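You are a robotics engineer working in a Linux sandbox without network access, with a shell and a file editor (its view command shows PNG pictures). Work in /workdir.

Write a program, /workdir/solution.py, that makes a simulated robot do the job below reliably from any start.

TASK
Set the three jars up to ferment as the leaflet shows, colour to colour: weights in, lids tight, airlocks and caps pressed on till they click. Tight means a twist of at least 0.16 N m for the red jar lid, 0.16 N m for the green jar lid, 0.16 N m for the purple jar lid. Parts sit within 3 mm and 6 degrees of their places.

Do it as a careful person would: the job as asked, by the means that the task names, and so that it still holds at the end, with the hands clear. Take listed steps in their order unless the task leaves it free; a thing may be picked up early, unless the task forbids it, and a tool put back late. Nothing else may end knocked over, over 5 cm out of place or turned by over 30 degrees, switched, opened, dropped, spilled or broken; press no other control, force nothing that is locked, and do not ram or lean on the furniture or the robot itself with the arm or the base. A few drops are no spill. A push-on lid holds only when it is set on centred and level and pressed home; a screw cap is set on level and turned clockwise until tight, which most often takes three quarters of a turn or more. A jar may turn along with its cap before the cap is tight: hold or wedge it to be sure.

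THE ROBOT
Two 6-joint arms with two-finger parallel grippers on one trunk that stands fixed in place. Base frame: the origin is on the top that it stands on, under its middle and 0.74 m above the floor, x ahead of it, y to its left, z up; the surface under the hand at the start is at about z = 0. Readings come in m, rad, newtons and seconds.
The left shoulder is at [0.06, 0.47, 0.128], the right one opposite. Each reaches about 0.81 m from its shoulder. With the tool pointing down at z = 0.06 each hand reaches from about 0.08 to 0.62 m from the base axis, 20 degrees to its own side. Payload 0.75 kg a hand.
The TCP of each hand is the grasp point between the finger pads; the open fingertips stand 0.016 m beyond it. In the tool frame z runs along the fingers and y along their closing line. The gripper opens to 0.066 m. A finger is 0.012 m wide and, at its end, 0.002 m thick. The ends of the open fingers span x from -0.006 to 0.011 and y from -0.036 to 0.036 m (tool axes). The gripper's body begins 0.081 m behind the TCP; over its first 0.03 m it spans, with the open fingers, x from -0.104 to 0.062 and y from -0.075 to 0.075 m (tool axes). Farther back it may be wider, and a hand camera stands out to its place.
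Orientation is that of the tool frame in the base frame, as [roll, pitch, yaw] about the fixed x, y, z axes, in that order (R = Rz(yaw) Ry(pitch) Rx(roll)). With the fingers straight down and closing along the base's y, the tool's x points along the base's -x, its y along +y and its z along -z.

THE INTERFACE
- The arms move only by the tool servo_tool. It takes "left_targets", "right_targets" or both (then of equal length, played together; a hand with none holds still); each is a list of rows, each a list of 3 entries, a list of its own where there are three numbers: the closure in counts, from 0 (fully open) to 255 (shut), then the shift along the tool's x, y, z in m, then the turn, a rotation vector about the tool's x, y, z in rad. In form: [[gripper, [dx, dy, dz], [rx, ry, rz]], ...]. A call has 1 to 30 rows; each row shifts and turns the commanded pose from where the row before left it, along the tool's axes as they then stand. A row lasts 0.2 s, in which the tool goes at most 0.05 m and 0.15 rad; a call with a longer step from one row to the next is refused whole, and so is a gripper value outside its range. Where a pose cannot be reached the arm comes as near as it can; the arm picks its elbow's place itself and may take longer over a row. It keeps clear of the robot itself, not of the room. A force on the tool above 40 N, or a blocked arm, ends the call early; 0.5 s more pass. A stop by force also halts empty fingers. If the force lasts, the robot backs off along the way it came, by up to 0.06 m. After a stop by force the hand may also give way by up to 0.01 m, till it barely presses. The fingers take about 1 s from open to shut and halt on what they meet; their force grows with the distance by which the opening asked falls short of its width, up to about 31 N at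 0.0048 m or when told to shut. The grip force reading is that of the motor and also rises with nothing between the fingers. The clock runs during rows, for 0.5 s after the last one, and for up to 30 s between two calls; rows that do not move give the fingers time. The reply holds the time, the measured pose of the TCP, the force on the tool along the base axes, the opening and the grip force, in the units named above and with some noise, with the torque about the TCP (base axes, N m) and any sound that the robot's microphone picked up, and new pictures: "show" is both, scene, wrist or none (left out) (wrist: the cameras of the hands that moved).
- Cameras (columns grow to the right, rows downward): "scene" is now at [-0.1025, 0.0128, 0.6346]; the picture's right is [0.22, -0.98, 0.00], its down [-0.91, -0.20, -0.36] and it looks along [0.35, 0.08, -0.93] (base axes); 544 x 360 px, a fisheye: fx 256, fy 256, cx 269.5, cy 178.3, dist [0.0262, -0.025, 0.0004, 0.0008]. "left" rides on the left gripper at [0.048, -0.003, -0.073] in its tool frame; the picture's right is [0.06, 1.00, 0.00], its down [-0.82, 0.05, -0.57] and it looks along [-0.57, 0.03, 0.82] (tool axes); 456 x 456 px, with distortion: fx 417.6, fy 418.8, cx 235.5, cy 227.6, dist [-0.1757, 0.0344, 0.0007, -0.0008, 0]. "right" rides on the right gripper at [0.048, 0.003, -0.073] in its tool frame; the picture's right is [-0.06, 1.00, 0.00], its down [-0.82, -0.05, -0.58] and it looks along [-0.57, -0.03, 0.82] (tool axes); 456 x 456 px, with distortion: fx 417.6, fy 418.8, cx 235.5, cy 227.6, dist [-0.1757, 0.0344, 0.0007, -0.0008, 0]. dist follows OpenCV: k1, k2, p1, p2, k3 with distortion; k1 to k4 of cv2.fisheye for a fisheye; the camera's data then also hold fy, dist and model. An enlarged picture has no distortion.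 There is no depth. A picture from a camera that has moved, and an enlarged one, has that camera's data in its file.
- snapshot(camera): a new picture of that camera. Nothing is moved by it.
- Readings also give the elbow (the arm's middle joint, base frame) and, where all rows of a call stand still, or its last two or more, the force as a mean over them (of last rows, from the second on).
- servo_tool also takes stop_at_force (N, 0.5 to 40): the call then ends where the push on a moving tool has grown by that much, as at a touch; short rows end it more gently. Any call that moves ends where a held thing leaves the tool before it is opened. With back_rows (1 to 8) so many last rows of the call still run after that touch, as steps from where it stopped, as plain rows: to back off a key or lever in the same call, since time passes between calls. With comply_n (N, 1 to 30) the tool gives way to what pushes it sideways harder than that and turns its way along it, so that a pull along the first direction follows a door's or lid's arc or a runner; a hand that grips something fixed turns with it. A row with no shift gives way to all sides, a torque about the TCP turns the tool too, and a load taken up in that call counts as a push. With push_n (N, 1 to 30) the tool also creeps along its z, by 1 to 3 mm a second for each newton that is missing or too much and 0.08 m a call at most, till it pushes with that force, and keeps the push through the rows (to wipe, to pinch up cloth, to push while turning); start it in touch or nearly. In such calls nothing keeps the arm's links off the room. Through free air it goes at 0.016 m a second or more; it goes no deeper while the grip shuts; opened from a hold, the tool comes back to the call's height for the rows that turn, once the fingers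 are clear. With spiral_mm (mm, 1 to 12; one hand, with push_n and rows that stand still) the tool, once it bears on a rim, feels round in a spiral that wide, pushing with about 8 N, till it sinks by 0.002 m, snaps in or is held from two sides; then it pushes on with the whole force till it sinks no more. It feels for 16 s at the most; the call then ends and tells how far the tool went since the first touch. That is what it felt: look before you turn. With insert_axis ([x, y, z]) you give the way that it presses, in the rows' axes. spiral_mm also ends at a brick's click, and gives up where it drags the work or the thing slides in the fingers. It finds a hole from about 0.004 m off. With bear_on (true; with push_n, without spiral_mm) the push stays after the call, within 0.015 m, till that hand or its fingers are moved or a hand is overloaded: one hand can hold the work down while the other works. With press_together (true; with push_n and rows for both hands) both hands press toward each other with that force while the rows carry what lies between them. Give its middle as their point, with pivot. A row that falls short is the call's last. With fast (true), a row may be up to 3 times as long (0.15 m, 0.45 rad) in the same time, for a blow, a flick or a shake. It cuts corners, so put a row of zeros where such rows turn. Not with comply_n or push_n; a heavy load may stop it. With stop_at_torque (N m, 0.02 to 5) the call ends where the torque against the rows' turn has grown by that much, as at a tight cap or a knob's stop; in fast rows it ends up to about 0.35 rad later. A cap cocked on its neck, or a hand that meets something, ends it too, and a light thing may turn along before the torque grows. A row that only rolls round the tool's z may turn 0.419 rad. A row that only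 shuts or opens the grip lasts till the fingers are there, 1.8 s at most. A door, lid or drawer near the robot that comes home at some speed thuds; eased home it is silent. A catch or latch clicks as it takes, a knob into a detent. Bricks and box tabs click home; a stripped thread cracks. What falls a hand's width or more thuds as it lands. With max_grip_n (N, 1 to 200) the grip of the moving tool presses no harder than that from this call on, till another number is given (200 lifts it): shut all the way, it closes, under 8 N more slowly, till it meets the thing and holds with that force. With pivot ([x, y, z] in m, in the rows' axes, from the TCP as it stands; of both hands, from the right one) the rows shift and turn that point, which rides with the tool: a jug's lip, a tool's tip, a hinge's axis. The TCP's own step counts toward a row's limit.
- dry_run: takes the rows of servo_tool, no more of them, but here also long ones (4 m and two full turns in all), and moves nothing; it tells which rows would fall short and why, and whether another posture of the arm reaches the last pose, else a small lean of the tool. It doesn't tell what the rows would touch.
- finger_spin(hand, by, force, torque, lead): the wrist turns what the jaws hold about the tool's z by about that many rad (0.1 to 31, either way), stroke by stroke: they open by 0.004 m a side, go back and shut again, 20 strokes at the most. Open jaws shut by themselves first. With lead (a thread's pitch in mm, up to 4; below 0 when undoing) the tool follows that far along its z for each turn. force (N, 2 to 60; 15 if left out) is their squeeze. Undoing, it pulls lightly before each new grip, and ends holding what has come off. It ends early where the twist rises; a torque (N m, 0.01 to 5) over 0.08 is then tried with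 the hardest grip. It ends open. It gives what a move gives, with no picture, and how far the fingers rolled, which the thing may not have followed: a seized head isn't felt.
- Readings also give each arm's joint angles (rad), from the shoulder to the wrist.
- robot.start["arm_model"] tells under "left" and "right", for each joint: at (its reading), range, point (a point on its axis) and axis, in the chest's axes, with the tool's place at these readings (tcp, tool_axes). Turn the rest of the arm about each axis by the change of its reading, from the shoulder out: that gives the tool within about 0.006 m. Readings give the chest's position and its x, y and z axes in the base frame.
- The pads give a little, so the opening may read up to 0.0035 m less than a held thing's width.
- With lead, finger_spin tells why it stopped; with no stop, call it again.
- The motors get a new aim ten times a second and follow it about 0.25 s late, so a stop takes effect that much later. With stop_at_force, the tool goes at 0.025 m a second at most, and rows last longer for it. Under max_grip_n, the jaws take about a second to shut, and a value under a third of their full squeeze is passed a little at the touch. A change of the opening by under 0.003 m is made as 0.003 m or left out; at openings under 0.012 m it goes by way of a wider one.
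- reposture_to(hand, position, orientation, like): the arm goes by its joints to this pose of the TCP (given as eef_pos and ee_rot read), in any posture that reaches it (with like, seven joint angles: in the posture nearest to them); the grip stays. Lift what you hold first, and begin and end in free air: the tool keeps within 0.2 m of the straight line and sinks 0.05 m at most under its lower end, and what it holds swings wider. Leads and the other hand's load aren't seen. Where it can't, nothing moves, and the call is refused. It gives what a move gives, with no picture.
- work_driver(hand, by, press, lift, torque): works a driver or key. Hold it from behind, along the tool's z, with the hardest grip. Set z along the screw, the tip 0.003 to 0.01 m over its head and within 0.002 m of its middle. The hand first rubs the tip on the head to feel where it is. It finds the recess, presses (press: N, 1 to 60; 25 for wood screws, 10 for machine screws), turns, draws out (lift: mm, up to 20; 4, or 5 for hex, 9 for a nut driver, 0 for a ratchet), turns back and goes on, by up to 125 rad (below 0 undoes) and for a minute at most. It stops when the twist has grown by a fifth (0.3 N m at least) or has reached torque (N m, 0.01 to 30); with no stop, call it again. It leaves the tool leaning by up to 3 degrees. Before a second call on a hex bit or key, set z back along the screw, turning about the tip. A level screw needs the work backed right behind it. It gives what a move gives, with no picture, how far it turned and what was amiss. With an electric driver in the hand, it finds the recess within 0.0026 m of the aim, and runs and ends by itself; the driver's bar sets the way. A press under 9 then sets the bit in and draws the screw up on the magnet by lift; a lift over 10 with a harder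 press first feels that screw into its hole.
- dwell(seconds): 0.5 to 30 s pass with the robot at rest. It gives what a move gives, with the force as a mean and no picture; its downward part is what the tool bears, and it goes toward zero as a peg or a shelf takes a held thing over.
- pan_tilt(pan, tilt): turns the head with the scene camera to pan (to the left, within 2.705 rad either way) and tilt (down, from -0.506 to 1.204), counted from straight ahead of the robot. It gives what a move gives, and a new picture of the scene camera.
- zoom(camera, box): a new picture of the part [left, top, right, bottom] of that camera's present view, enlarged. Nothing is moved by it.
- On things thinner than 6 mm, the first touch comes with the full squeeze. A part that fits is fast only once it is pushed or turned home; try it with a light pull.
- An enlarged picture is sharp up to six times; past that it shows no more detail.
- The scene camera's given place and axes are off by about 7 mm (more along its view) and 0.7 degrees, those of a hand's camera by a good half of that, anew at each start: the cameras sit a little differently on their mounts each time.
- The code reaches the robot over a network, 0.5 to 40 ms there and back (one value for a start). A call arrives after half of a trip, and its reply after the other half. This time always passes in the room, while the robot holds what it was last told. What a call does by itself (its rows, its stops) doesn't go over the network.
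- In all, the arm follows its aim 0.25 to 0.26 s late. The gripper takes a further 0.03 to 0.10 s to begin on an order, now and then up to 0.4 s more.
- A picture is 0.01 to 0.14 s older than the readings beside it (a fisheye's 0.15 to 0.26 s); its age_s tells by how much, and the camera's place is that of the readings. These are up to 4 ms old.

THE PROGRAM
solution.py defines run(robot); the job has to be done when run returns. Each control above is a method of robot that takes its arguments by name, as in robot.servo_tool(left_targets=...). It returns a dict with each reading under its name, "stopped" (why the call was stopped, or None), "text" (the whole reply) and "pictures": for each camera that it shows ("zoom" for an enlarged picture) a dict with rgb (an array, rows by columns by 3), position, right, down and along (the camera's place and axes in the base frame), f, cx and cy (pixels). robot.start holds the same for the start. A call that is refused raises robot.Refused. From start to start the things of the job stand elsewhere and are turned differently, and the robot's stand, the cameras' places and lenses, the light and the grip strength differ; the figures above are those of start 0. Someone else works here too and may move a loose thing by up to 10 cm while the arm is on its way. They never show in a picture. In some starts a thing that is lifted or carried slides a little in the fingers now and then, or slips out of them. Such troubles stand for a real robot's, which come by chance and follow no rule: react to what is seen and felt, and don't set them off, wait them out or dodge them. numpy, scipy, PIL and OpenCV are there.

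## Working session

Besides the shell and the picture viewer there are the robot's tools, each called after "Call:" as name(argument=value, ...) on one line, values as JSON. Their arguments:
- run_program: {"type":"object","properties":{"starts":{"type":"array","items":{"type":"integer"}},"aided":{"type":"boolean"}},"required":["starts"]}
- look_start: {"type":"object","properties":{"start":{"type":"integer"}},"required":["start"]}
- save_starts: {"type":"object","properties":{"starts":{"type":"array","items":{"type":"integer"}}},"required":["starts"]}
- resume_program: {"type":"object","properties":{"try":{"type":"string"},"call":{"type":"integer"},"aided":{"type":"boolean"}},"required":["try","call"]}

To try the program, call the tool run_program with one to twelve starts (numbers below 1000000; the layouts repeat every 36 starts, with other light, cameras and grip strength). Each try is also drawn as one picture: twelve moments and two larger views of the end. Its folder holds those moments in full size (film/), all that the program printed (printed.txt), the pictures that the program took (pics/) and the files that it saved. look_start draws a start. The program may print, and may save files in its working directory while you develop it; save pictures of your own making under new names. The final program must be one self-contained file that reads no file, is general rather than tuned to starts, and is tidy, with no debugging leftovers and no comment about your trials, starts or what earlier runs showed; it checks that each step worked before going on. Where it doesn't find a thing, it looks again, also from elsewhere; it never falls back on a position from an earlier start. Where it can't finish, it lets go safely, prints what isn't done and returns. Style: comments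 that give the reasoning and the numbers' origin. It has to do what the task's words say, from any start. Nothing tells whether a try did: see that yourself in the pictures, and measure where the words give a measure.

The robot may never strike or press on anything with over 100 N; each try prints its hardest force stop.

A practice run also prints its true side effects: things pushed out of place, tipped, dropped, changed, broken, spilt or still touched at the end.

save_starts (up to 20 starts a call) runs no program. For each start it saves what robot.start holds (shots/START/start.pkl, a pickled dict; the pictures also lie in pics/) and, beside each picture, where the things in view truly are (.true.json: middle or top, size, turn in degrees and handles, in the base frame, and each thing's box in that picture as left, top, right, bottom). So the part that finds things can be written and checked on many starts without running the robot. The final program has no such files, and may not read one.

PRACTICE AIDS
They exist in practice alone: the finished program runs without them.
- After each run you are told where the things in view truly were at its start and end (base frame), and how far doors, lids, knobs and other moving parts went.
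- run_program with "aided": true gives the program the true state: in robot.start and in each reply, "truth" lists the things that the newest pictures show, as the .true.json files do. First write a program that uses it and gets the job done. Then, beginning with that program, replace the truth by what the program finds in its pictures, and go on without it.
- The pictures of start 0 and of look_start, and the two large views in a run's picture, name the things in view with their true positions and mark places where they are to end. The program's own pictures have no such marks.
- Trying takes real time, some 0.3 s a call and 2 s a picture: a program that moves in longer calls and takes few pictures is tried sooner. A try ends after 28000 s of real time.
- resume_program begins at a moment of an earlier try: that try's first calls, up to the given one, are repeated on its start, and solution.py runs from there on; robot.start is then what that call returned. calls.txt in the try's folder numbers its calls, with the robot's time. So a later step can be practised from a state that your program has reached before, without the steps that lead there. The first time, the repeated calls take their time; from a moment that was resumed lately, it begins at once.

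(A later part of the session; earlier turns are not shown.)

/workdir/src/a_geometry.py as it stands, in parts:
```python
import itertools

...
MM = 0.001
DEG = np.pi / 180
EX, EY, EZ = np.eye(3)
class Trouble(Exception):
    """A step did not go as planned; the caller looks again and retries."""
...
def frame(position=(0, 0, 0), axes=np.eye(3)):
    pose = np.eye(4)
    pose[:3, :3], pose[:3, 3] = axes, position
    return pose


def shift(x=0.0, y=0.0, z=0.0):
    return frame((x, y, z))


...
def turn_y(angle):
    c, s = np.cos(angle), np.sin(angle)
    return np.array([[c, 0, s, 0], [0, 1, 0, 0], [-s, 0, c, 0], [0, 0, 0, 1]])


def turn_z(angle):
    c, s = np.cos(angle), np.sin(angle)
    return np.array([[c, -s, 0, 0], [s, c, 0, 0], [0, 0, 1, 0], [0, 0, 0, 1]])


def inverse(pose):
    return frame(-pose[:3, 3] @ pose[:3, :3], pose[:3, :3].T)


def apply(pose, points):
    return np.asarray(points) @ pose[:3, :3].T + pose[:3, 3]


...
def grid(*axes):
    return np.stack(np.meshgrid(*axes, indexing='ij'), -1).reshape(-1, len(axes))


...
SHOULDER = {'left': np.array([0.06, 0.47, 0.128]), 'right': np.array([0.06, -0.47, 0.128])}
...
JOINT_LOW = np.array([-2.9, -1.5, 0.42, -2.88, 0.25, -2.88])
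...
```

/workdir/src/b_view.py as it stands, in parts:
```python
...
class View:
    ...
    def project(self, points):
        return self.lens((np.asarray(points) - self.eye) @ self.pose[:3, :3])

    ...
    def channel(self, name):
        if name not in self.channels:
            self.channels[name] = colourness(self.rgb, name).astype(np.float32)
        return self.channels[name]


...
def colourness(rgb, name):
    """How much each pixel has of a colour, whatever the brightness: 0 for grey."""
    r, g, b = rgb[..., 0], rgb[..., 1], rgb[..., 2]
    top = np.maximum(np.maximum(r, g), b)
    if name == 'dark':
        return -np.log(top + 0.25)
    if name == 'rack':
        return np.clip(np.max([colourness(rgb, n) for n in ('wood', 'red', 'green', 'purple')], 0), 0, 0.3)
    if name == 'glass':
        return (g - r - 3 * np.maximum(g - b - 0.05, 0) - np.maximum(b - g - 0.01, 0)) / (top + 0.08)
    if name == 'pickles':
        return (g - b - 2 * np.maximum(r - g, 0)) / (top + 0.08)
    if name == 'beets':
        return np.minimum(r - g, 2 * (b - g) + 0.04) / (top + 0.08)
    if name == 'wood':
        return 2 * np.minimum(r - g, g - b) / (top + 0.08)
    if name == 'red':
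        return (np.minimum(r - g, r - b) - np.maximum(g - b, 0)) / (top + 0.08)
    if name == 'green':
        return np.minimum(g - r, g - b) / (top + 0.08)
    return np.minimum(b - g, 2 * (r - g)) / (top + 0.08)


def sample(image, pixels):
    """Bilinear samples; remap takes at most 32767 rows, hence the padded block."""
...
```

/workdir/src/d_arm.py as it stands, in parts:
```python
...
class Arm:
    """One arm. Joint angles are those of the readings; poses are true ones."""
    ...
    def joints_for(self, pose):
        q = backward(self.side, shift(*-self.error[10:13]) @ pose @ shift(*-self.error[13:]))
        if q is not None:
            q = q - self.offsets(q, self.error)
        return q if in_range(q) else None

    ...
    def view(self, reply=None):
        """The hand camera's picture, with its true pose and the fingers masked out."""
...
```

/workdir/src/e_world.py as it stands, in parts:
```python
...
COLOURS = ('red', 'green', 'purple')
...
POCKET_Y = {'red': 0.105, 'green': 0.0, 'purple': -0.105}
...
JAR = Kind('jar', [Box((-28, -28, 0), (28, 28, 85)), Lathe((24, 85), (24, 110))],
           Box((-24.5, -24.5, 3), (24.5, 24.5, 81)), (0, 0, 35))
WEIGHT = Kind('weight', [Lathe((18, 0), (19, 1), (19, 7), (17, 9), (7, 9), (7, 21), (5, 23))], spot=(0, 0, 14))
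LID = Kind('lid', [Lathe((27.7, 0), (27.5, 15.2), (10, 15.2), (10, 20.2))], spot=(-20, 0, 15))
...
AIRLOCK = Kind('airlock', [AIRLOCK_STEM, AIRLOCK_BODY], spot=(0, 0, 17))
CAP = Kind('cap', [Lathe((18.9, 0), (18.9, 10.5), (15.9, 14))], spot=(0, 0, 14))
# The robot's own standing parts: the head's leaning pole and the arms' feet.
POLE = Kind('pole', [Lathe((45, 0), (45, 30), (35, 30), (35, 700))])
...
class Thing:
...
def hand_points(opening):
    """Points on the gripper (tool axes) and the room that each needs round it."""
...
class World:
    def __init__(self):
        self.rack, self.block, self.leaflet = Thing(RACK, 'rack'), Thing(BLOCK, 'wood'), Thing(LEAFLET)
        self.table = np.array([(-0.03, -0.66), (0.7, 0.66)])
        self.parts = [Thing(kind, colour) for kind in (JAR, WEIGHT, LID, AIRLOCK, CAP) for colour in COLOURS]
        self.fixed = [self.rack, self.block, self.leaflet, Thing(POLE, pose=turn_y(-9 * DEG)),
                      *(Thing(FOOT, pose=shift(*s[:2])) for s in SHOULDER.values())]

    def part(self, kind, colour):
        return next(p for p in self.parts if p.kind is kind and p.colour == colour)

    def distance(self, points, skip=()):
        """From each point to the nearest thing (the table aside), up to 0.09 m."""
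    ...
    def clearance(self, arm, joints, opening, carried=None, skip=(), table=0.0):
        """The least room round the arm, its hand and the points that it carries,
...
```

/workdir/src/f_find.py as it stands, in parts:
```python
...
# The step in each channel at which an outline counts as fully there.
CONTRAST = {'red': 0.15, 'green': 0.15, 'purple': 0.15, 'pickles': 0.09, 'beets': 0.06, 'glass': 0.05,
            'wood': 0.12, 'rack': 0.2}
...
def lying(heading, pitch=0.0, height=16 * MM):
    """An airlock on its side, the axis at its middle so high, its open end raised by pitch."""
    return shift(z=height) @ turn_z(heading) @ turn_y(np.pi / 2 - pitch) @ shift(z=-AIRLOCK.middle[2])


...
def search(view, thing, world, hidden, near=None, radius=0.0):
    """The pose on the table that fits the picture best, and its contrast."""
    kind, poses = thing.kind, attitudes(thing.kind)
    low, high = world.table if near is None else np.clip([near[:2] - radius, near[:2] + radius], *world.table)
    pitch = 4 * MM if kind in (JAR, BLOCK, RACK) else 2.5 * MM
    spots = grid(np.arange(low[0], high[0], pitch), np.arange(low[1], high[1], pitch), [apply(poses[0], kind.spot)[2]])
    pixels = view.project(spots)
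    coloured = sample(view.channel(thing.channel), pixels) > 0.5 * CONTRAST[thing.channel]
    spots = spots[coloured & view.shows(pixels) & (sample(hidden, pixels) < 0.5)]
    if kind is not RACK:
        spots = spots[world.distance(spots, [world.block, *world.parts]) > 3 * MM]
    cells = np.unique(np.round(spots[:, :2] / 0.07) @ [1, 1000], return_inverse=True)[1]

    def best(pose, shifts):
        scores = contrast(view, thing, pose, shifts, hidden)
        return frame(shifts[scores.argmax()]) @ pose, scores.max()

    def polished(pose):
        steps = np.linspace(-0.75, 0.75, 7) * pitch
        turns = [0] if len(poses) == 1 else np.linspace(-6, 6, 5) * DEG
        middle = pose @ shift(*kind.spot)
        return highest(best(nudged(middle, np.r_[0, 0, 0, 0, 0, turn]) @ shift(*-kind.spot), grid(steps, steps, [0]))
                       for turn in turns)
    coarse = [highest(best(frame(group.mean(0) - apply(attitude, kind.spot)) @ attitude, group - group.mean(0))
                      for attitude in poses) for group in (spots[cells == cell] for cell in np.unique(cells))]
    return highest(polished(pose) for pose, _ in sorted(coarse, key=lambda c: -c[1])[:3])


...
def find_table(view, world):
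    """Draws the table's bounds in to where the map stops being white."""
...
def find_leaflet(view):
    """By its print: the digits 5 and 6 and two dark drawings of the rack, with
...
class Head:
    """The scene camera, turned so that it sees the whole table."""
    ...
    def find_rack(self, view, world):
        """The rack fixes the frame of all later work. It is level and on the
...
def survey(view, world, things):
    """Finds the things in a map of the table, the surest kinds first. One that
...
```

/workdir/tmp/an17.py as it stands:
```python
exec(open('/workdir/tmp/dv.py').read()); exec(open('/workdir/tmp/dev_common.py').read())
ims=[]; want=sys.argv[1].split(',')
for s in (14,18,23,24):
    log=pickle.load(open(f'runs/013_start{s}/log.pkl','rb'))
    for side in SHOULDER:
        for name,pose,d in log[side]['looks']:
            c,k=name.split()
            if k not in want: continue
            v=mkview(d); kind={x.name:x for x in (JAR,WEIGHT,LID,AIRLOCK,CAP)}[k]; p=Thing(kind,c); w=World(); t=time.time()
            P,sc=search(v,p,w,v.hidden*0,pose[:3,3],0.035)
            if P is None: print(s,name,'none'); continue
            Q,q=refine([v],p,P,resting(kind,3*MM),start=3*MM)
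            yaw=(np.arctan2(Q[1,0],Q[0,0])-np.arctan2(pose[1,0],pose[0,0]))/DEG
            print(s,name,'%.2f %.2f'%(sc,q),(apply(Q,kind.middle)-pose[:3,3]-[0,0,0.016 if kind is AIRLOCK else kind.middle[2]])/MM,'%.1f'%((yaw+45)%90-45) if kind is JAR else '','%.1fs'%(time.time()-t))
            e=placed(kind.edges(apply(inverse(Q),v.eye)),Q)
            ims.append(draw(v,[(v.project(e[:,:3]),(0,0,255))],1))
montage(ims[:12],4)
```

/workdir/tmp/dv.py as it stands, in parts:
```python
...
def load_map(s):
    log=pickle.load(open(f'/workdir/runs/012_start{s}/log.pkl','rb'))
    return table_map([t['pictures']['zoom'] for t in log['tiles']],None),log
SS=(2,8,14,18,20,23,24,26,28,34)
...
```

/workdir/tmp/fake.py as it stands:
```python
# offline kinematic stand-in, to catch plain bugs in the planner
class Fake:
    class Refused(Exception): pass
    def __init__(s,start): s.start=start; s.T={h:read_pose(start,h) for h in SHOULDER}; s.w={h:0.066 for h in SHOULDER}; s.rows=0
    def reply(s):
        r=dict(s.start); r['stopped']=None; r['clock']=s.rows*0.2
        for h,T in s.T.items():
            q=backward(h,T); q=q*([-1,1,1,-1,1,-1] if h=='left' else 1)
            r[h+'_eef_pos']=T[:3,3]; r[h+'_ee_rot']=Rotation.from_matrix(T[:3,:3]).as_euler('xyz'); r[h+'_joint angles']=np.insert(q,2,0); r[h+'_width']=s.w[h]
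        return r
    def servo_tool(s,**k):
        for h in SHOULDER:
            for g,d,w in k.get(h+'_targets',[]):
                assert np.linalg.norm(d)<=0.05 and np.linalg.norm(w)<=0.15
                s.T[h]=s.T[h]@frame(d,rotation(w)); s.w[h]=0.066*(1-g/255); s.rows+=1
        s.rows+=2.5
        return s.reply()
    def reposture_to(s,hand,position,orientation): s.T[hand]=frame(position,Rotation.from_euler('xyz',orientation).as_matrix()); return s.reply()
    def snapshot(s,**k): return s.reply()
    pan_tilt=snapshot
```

View /workdir/tmp/g.png

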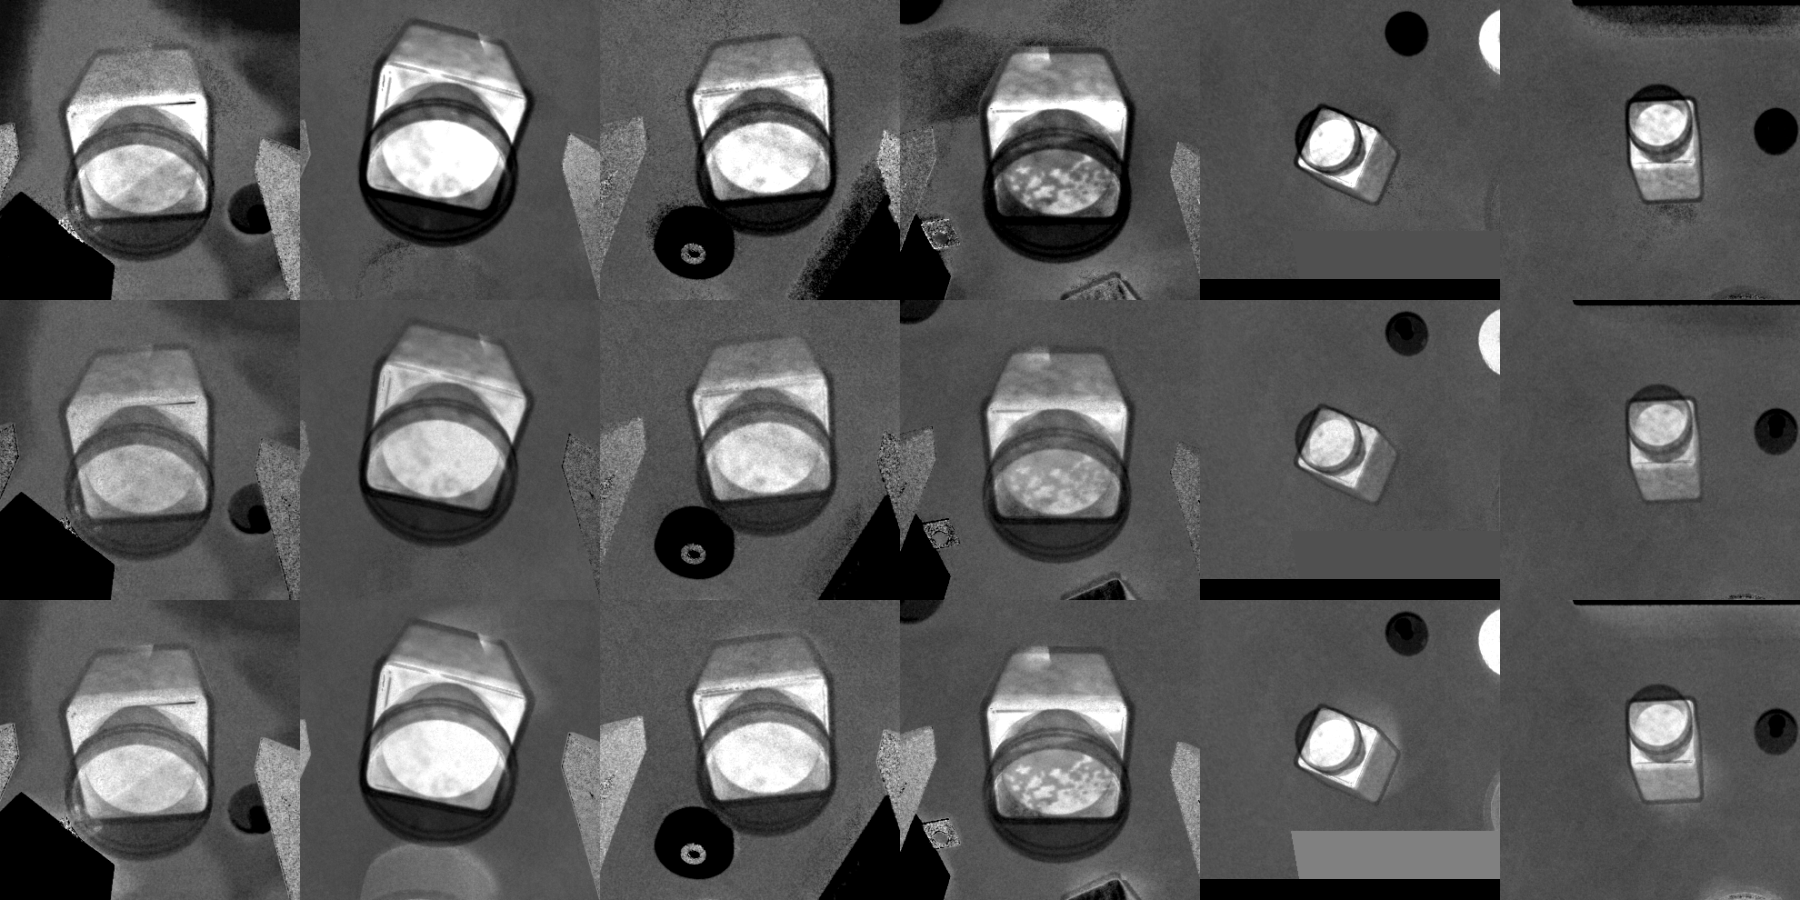

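```bash
cd /workdir && python - <<'E'
p='src/b_view.py'; s=open(p).read()
s=s.replace("return np.minimum(r - g, 2 * (b - g) + 0.04) / (top + 0.08)","return ((r + b) / 2 - g - np.maximum(np.abs(r - b) - 0.12 * top, 0)) / (top + 0.08)")
open(p,'w').write(s)
p='src/f_find.py'; s=open(p).read()
s=s.replace("'beets': 0.06","'beets': 0.045")
s=s.replace("""    coloured = sample(view.channel(thing.channel), pixels) > 0.5 * CONTRAST[thing.channel]
""","""    # A jar's neck pales its contents in a ring, so three heights are tried.
    probes = spots[:, None] + EZ * np.array([-0.025, 0, 0.04] if kind is JAR else [0])[:, None]
    coloured = sample(view.channel(thing.channel), view.project(probes)).max(1) > 0.5 * CONTRAST[thing.channel]
""")
open(p,'w').write(s)
E
python tmp/an14.py | cut -d' ' -f5-; python tmp/an17.py jar;  python tmp/an17.py weight,lid,cap;  python tmp/an17.py airlock
```

```text
71.  53.] 2 1+11s leaf 0.57  b100/1 j94/3 j78/2 j97/3 w100/0 w100/3 w100/3 l100/1 l100/1 l100/1 a100/1 a89/1 a95/1 c100/0 c100/0 c100/1
69.  69.] 8 1+19s leaf 0.54  b100/53 j97/46 j83/48 j95/45 w100/48 w100/48 w100/48 l100/49 l100/48 l100/47 a97/48 a58/53 a87/56 c100/48 c100/53 c100/47
71.  64.] 14 1+14s leaf 0.52 [ 3.9 -4.9] b100/2 j93/3 j78/2 j94/2 w100/1 w100/4 w59/1 l100/0 l100/1 l100/1 a97/1 a98/2 a96/4 c76/1 c100/0 c100/0
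71.  69.] 18 1+13s leaf 0.57 [ 1.  -7.4] j95/7 j93/5 j83/7 w100/3 w100/4 w100/5 l100/2 l100/1 l100/3 a81/1 a96/4 a99/3 c100/2 c100/11 c100/4
71.  63.] 20 1+13s leaf 0.56  b93/2 j89/0 j83/2 j96/3 w100/2 w100/2 w100/2 l100/1 l100/2 l100/0 a86/8 a77/11 a95/1 red cap MISSING c100/1 c100/2
71.  54.] 23 1+13s leaf 0.52 [ 5.3 -2.3] b100/0 j95/2 j88/2 j85/2 w100/0 w100/0 w80/0 l100/0 l100/1 l62/0 a100/0 a85/0 a85/0 c100/0 c100/0 c100/1
71.  69.] 24 1+15s leaf 0.52 [ 1.  -5.2] b99/1 j91/2 j72/6 j88/2 w100/1 w100/1 w100/2 l100/2 l100/1 l100/1 a91/3 a94/2 a97/0 c100/3 c100/1 c100/2
71.  69.] 26 1+9s leaf 0.56  b88/6 j83/1 j78/5 j88/4 w100/4 w100/3 w100/1 l100/3 l100/1 l99/1 a100/3 a80/4 a71/2 c100/3 c100/2 c100/4
70.  57.] 28 1+12s leaf 0.52  b98/1 j96/3 j91/3 j77/3 w100/3 w100/4 w100/5 l100/2 l100/1 l100/3 a70/16 a71/2 a93/1 c98/1 c100/2 c100/1
71.  69.] 34 1+9s leaf 0.58  b95/3 j98/4 j89/3 j66/5 w100/2 w100/1 w100/5 l100/6 l100/0 l100/1 a70/32 a100/1 a91/4 c100/2 c100/1 c100/2
14 red jar 0.96 0.85 [-0.8 -1.7 -1.2] -0.0 0.1s
14 green jar 0.93 0.76 [ 1.3 -0.4 -4.7] -0.0 0.1s
14 purple jar 0.84 0.82 [ 0.4 -1.3 -2. ] 0.1 0.1s
18 red jar 0.92 0.82 [ 2. -4. -3.] 0.3 0.1s
18 green jar 0.77 0.95 [ 1.9 -4.  -1.7] 0.3 0.1s
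18 purple jar 0.64 0.81 [ 3.1  3.6 -2.7] -0.8 0.1s
23 red jar 0.82 1.00 [ 1.8 -0.4 -3.2] 0.4 0.1s
23 green jar 0.79 0.92 [ 1.5  0.1 -4.3] -0.8 0.1s
23 purple jar 0.76 0.86 [ 1.6  0.1 -3.7] 0.5 0.1s
24 red jar 0.83 0.96 [ 0.9  2.2 -2.2] 0.3 0.1s
24 green jar 0.81 0.99 [ 1.   3.6 -2.2] 0.4 0.1s
24 purple jar 0.88 0.95 [ 0.6 -0.  -0.5] 0.1 0.1s
14 glass weight 0.81 0.68 [-1.9  0.5 -0.2]  0.1s
14 glass weight 1.00 0.61 [-1.9 -0.6 -1.9]  0.0s
14 glass weight 1.00 0.57 [-1.4 -0.3 -1.5]  0.0s
14 red lid 0.98 0.79 [-0.8 -0.  -0.7]  0.0s
14 purple lid 1.00 0.87 [ 1.7 -0.9  0.2]  0.0s
14 red cap 1.00 0.83 [-1.2 -0.2  0.7]  0.0s
14 purple cap 1.00 0.77 [ 1.7  0.1 -0.3]  0.0s
18 glass weight 1.00 0.68 [ 0.9  0.6 -0.6]  0.0s
18 glass weight 1.00 0.73 [ 1.6 -0.3 -0.8]  0.0s
18 glass weight 1.00 0.75 [ 0.7  2.3 -0.8]  0.0s
18 red lid 1.00 0.90 [ 0.4 -0.3 -0.3]  0.0s
18 purple lid 1.00 0.83 [-0.2  0.6 -0.7]  0.0s
18 red cap 1.00 0.75 [ 0.6 -0.3 -1.6]  0.0s
18 purple cap 1.00 0.85 [ 0.8  0.1 -0.1]  0.0s
23 glass weight 1.00 0.95 [ 1.9  0.2 -0.2]  0.0s
23 glass weight 1.00 0.98 [ 3.2  0.1 -0. ]  0.0s
23 glass weight 1.00 0.84 [ 2.3 -1.1  0.5]  0.0s
23 red lid 1.00 0.87 [-1.2 -0.1 -0.5]  0.0s
23 purple lid 1.00 0.88 [ 0.3 -1.2 -1.4]  0.0s
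23 red cap 1.00 0.94 [-1.4  0.  -1.3]  0.0s
23 purple cap 1.00 0.73 [-0.5 -1.1 -1.4]  0.0s
24 glass weight 1.00 0.86 [ 0.8  2.2 -1.8]  0.0s
24 glass weight 1.00 0.77 [1.  0.3 0.2]  0.0s
24 glass weight 1.00 0.91 [-0.1  3.1 -1.1]  0.0s
24 red lid 1.00 0.81 [ 0.4 -0.9 -2.1]  0.0s
24 purple lid 0.99 0.81 [0.6 0.8 0.4]  0.0s
24 red cap 1.00 0.77 [ 0.1 -1.6 -2.1]  0.0s
24 purple cap 1.00 0.77 [ 0.4  0.7 -0.3]  0.0s
14 red airlock 0.93 0.89 [ 2.6 -1.8 -0.8]  0.3s
14 green airlock 0.98 0.95 [ 1.8 -0.3  0.3]  0.5s
14 purple airlock 0.98 0.92 [ 1.9 -0.5  1.4]  0.6s
18 green airlock 0.93 0.89 [-0.4 -1.4 -2.2]  0.3s
18 purple airlock 0.96 0.79 [ 0.5  0.6 -0.5]  0.2s
23 red airlock 0.97 0.77 [-1.5  0.2 -0.8]  0.5s
23 purple airlock 0.92 0.89 [-0.6  0.8 -2. ]  0.3s
24 red airlock 0.98 0.89 [ 0.8 -1.1 -2.4]  0.3s
24 green airlock 0.98 0.90 [ 0.7  0.2 -1.8]  0.3s
24 purple airlock 0.80 0.78 [ 0.5 -0.6 -1.5]  0.3s
```

View /workdir/tmp/g.png

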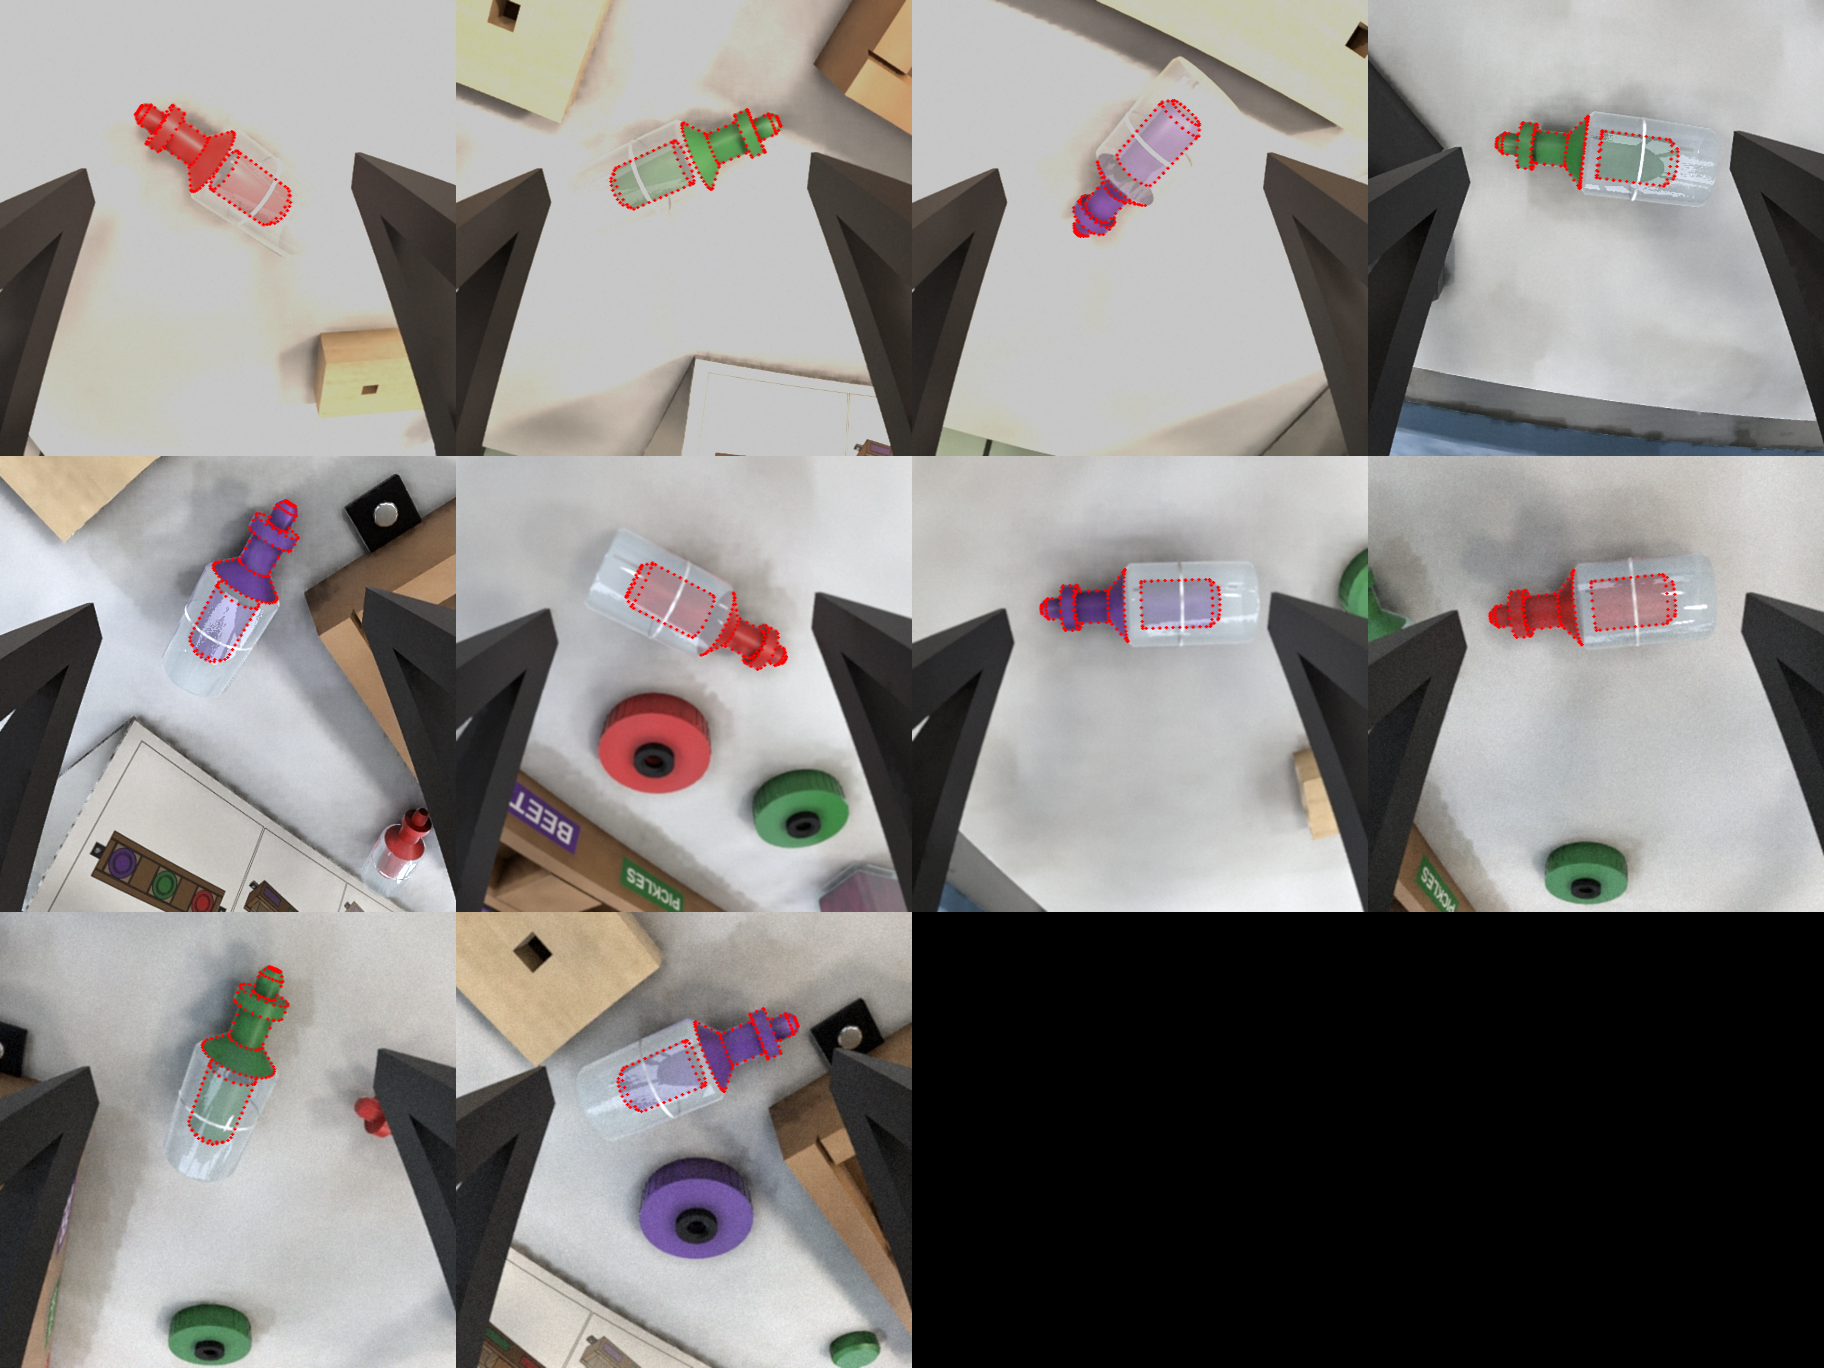

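```bash
cd /workdir && sed -i 's/Box((-24.5, -24.5, 3), (24.5, 24.5, 81))/Box((-24, -24, 3), (24, 24, 81))/' src/e_world.py && cat > src/h_plan.py <<'E'


# ------------------------------------------------------------------- plans

class Grip:
    """How a kind of part is held (mm and degrees). The point pad of the tool's
    x-z plane lies on the part's axis at one of the heights, and the tool leans
    off that axis by one of the tilts: the first set for fitting the part, both
    for merely moving it. The fingers open by margin more than its width. rise
    is the straight way down to its place, mass its weight in kg."""

    def __init__(self, width, margin, pad, heights, tilts, more_tilts, rise, mass):
        self.width, self.opening, self.rise, self.mass = width * MM, (width + margin) * MM, rise * MM, mass
        self.pad, self.heights, self.tilts, self.more_tilts = np.array(pad) * MM, heights, tilts, more_tilts

    def holds(self, fitting):
        """The part's pose in the tool's frame for each way to hold it, with a cost."""
        tilts = self.tilts + (() if fitting else self.more_tilts)
        for (i, height), (k, tilt) in itertools.product(enumerate(self.heights), enumerate(tilts)):
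            # A leaning fingertip dips by its half width; low grips make up for that.
            height = height * MM + (height < 20) * 5 * MM * abs(np.sin(tilt * DEG))
            tool = shift(z=height) @ turn_y(np.pi - tilt * DEG) @ shift(-self.pad[0], 0, -self.pad[1])
            yield 0.3 * i + 0.12 * k, inverse(tool)


LEANS = (12, -12, 24, -24, 36)
GRIPS = {JAR: Grip(56, 10, (2.5, 0), (70,), (0, *LEANS), (), 44, 0.25),
         WEIGHT: Grip(14, 14, (3, 10.5), (16.5,), (0,), LEANS, 28, 0.03),
         LID: Grip(55, 11, (0, 10), (8.5,), (0,), LEANS, 18, 0.01),
         AIRLOCK: Grip(31.6, 13, (3, 6), (50,), (-45, -52, -38, -60, 60, 45, 0, 20), (-90, -75, 75), 16, 0.02),
         CAP: Grip(37.8, 13, (3, 12), (6.5,), (0, *LEANS), (), 18, 0.005)}
LOOK_BACK = 0.055
# How high each part's origin lies over that of the one that carries it.
SEATS = {JAR: 4 * MM, WEIGHT: 81 * MM, LID: 97 * MM, AIRLOCK: 11.2 * MM, CAP: 71 * MM}
CARRIERS = {WEIGHT: JAR, LID: JAR, AIRLOCK: LID, CAP: AIRLOCK}


def seat(world, part):
    """The pose in which a part is to end."""
    if part.kind is JAR:
        return world.rack.pose @ shift(0, POCKET_Y[part.colour], SEATS[JAR])
    carrier = world.part(CARRIERS[part.kind], part.colour)
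    return (carrier.pose if carrier.done else seat(world, carrier)) @ shift(z=SEATS[part.kind])


def strain(q):
    """Grows as the elbow or the wrist straightens and as the rolls near their ends."""
    return (np.exp((JOINT_LOW[2] - q[2]) / 0.2) + np.exp((JOINT_LOW[4] - q[4]) / 0.25)
            + 0.3 * (q[3] / 1.2) ** 2 + 0.4 * (q[5] / 2.9) ** 4)


def stance(world, arm, part, pose, in_hand, placing, near=None):
    """The best tool pose that holds the part so while it has this pose, turned
    about its axis as suits. The hand must also be able to rise from there and to
    draw back along its fingers. Returns the cost and the tool's pose."""
    grip, found = GRIPS[part.kind], []
    seated = placing and np.linalg.norm(pose[:3, 3] - seat(world, part)[:3, 3]) < 0.02
    rise = grip.rise if seated else 0.012
    back = LOOK_BACK + 0.035 * (part.kind is JAR) if not placing else 0.055 if part.kind is JAR else 0.02
    points, _ = hand_points(grip.opening)
    floor = min(apply(pose, part.kind.skin)[:, 2].min(), 0) + 1.5 * MM
    for turn in np.arange(0, 360, 90 if part.kind is JAR else 15) * DEG:
        tool = pose @ turn_z(turn) @ inverse(in_hand)
        if tool[2, 2] < -0.35 and apply(tool, points)[:, 2].min() > floor:
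            joints = [arm.joints_for(p) for p in (tool, shift(z=rise) @ tool, tool @ shift(z=-back / 2), tool @ shift(z=-back))]
            if all(q is not None for q in joints) and np.ptp(joints, axis=0).max() < 1:
                found.append((tool, joints))
    if not found:
        return np.inf, None
    skip = [p for p in world.parts if p is part or (seated and p.done and p.colour == part.colour)]
    rooms = world.clearance(arm, [q for _, joints in found for q in joints], grip.opening, skip=skip, table=0.05)
    costs = []
    for (tool, joints), room in zip(found, rooms.reshape(-1, 4).min(1)):
        cost = 4 * np.exp(-room / 0.006) + max(strain(q) for q in joints) + 2 * abs(tool[2, 1])
        costs.append(np.inf if room < 1.5 * MM else cost + (0 if near is None else np.abs(joints[0] - near).max()))
    return min(costs), found[np.argmin(costs)][0]


def plan(world, arms, part, start, goal, fitting):
    """The best way to bring a part from one pose to another in one go: its cost,
    the arm and the hold. Without a goal, just the best way to pick it up."""
    best = (np.inf, None, None)
    for arm in arms:
        for cost, in_hand in GRIPS[part.kind].holds(fitting):
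            if cost < best[0] and goal is not None:
                cost += stance(world, arm, part, goal, in_hand, True)[0]
            if cost < best[0]:
                cost += stance(world, arm, part, start, in_hand, False)[0]
            if cost < best[0]:
                best = (cost, arm, in_hand)
    return best


def later(world, part):
    """The world as it will be when the part's turn has come."""
    future = copy.copy(world)
    future.parts = [p if p is part else copy.copy(p) for p in world.parts]
    for other in future.parts:
        if KINDS.index(other.kind) < KINDS.index(part.kind) and not other.done:
            other.pose, other.done = seat(future, other), True
    return future


def free_spot(world, arms, part):
    """A place on the table to which the part can be brought, and from which it
    can be fitted in one go when its turn comes."""
    future, goal = later(world, part), seat(world, part)
    able = [arm for arm in arms if any(stance(future, arm, part, goal, in_hand, True)[0] < np.inf
                                       for _, in_hand in GRIPS[part.kind].holds(True))]
    spots = grid(np.arange(0.1, 0.5, 0.02), np.arange(-0.46, 0.47, 0.02), [0.01])
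    room = np.minimum(world.distance(spots, [part]), future.distance(spots + EZ * 0.08, [part]))
    room -= 0.02 * (part.kind is AIRLOCK)
    far = np.min([np.linalg.norm((spots - SHOULDER[arm.side])[:, :2], axis=1) for arm in able], 0, initial=1)
    # Behind the rack the jars would hide it from the head.
    hidden = (spots[:, 0] > goal[0, 3]) & (np.abs(spots[:, 1] - world.rack.pose[1, 3]) < 0.22)
    merit = 4 * np.minimum(room, 0.07) - np.linalg.norm(spots - part.middle, axis=1) - 0.15 * hidden - 2 * np.maximum(far - 0.5, 0)
    best, tried = (np.inf, None), []
    for spot in spots[np.argsort(-merit)][((room > 0.04) & (far < 0.58))[np.argsort(-merit)]] * [1, 1, 0]:
        if any(np.linalg.norm(spot - other) < 0.035 for other in tried):
            continue
        tried.append(spot)
        away = np.arctan2(*(SHOULDER[able[0].side] - spot)[1::-1])
        attitudes = ([lying(away + turn * DEG) for turn in (0, 40, -40, 90, -90, 180)] if part.kind is AIRLOCK
                     else [turn_z(away)])
        for pose in (frame(spot) @ attitude for attitude in attitudes):
            cost = plan(future, able, part, pose, goal, True)[0]
            if cost < min(best[0], EASY):
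                cost += plan(world, arms, part, part.pose, pose, False)[0]
                best = min(best, (cost, pose), key=lambda c: c[0])
        if best[0] < 1.5 + 0.5 * len(tried) or len(tried) > 25:
            break
    if best[1] is None:
        raise Trouble(f'there is no way to bring the {part} nearer')
    return best[1]


# The cost of a plan above which a detour by the table is worth trying.
EASY = 4.5
E
sed -i 's/^import itertools/import copy\nimport itertools/' src/a_geometry.py
python - <<'E'
p='/workdir/src/e_world.py'; s=open(p).read()
s=s.replace("[Thing(kind, colour) for kind in (JAR, WEIGHT, LID, AIRLOCK, CAP) for colour in COLOURS]","[Thing(kind, colour) for kind in KINDS for colour in COLOURS]")
s=s.replace("# The robot's own standing","# In the leaflet's order.\nKINDS = (JAR, WEIGHT, LID, AIRLOCK, CAP)\n# The robot's own standing")
open(p,'w').write(s)
E
grep -n "self.parts =" src/e_world.py
cat > tmp/an19.py <<'E'
exec(open('/workdir/tmp/dv.py').read()); exec(open('/workdir/tmp/dev_common.py').read()); exec(open('/workdir/tmp/fake.py').read())
import os
for s in ([int(a) for a in sys.argv[1:]] or SS):
    v,log=load_map(s); w=World()
    fn=f'tmp/poses{s}.pkl'
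    if not os.path.exists(fn):
        H=Head.__new__(Head); H.find_rack(v,w); find_table(v,w); w.leaflet.pose,ls=find_leaflet(v); survey(v,w,[w.block]+w.parts)
        pickle.dump([t.pose for t in w.fixed+w.parts],open(fn,'wb'))
    for t,p in zip(w.fixed+w.parts,pickle.load(open(fn,'rb'))): t.pose=p
    W=[p for p in w.parts if p.kind is WEIGHT]
    for p,q in zip(W,sorted([p.pose for p in W],key=lambda T:-T[1,3])): p.pose=q
    r=Fake(log['start']); arms=[Arm(r,x) for x in SHOULDER]; out=[]; t0=time.time()
    for p in w.parts:
        if p.pose is None: continue
        f=later(w,p); c,a,h=plan(f,arms,p,p.pose,seat(w,p),True)
        o=p.colour[0]+p.kind.name[0].upper()+':'
        if a: o+='%s%.1f@%d'%(a.side[0],c,round(np.arctan2(-h[0,2],-h[2,2])/DEG))
        if c>EASY:
            c2=plan(f,arms,p,p.pose,None,False)[0]; t1=time.time()
            try: sp=free_spot(f if c2<EASY else w,arms,p); o+='[%.1f>%.2f,%.2f %.0fs]'%(c2,*apply(sp,p.kind.middle)[:2],time.time()-t1)
            except Trouble: o+='[%.1f>NONE %.0fs]'%(c2,time.time()-t1)
        out.append(o)
    print(s,'rack %.2f %.2f'%tuple(w.rack.pose[:2,3]),'%.0fs'%(time.time()-t0),' '.join(out),flush=True)
E
python tmp/an19.py
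```

```text
87:        self.parts = [Thing(kind, colour) for kind in KINDS for colour in COLOURS]
2 rack 0.34 -0.10 82s rJ:l0.4@0 gJ:l1.1@24 pJ:r0.2@0 rW:l0.4@0 gW:[0.1>0.12,0.02 0s] pW:[0.0>0.22,0.00 0s] rL:r0.6@0 gL:r0.1@0 pL:r1.9@0 rA:r0.7@-52 gA:[inf>0.24,-0.44 20s] pA:[inf>NONE 58s] rC:r0.5@12 gC:r0.2@0 pC:r0.1@0
8 rack 0.27 0.09 15s rJ:l0.3@0 gJ:l0.2@0 pJ:l0.3@0 rW:l0.1@0 gW:l0.2@0 pW:r0.2@0 rL:[0.1>0.14,-0.02 1s] gL:[1.6>0.14,-0.02 1s] pL:r0.1@0 rA:r1.0@60 gA:[inf>0.22,-0.26 7s] pA:r2.6@-60 rC:l0.5@-12 gC:r0.9@24 pC:l1.0@-24
14 rack 0.34 -0.00 6s rJ:l0.2@0 gJ:l0.7@-12 pJ:l1.2@36 rW:l0.1@0 gW:l0.3@0 pW:[0.8>0.18,-0.02 1s] rL:[0.3>0.14,-0.02 1s] gL:r0.3@0 pL:r0.1@0 rA:r0.9@-52 gA:r3.9@-60 pA:r1.6@-60 rC:l0.4@-12 gC:r0.6@12 pC:r0.2@0
18 rack 0.34 0.06 88s rJ:l0.2@0 gJ:l0.2@0 pJ:l0.6@12 rW:l0.1@0 gW:l0.2@0 pW:[0.1>0.12,-0.06 0s] rL:[0.1>0.12,-0.06 1s] gL:l0.7@0 pL:r0.1@0 rA:[inf>0.14,0.30 12s] gA:r1.0@60 pA:[inf>NONE 72s] rC:l1.0@36 gC:r0.7@24 pC:r0.3@0
20 rack 0.33 -0.01 9s rJ:l0.4@12 gJ:l0.5@0 pJ:r0.4@0 rW:l0.1@0 gW:l0.4@0 pW:r0.1@0 rL:[0.3>0.14,-0.02 1s] gL:r0.4@0 pL:r0.1@0 rA:r1.4@-60 gA:r2.4@-52 pA:[1.4>0.20,-0.18 5s] gC:r0.6@-12 pC:r0.1@0
23 rack 0.35 -0.10 5s rJ:l0.4@0 gJ:l1.2@24 pJ:r0.3@0 rW:l0.3@0 gW:[0.0>0.24,0.00 0s] pW:[0.1>0.22,0.00 0s] rL:r0.8@0 gL:r0.1@0 pL:[1.7>0.46,-0.20 1s] rA:r0.9@-52 gA:r2.2@-38 pA:r0.9@-60 rC:r0.8@24 gC:r0.2@0 pC:r0.1@0
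24 rack 0.33 0.10 93s rJ:l0.2@0 gJ:l0.2@0 pJ:l0.4@0 rW:l0.1@0 gW:l0.1@0 pW:l0.4@0 rL:[0.1>0.16,0.00 1s] gL:l0.1@0 pL:[1.3>0.30,-0.18 1s] rA:r1.5@-60 gA:[1.6>0.26,-0.14 10s] pA:[inf>NONE 77s] rC:[0.1>0.16,-0.02 1s] gC:l0.7@24 pC:r0.4@12
26 rack 0.34 0.09 88s rJ:l0.3@0 gJ:l0.2@0 pJ:l0.5@12 rW:l0.2@0 gW:l0.1@0 pW:l0.6@0 rL:[0.2>0.12,-0.02 1s] gL:[0.1>0.12,-0.02 1s] pL:r0.2@0 rA:r1.6@-60 gA:[inf>NONE 73s] pA:[inf>0.20,0.16 11s] rC:l2.1@36 gC:l0.1@0 pC:r0.4@12
28 rack 0.30 -0.06 99s rJ:l0.4@12 gJ:l0.5@12 pJ:l1.4@36 rW:l0.2@0 gW:[0.0>0.16,0.02 0s] pW:[0.1>0.12,0.02 0s] rL:[0.2>0.14,0.02 1s] gL:r1.2@0 pL:r0.2@0 rA:r0.7@-45 gA:[inf>NONE 85s] pA:[1.7>0.16,-0.10 9s] rC:r0.7@24 gC:r0.1@0 pC:r0.3@0
Still running in the background as job /tmp/bash_jobs.1000/a0f0b186690b (pid 3349).
```

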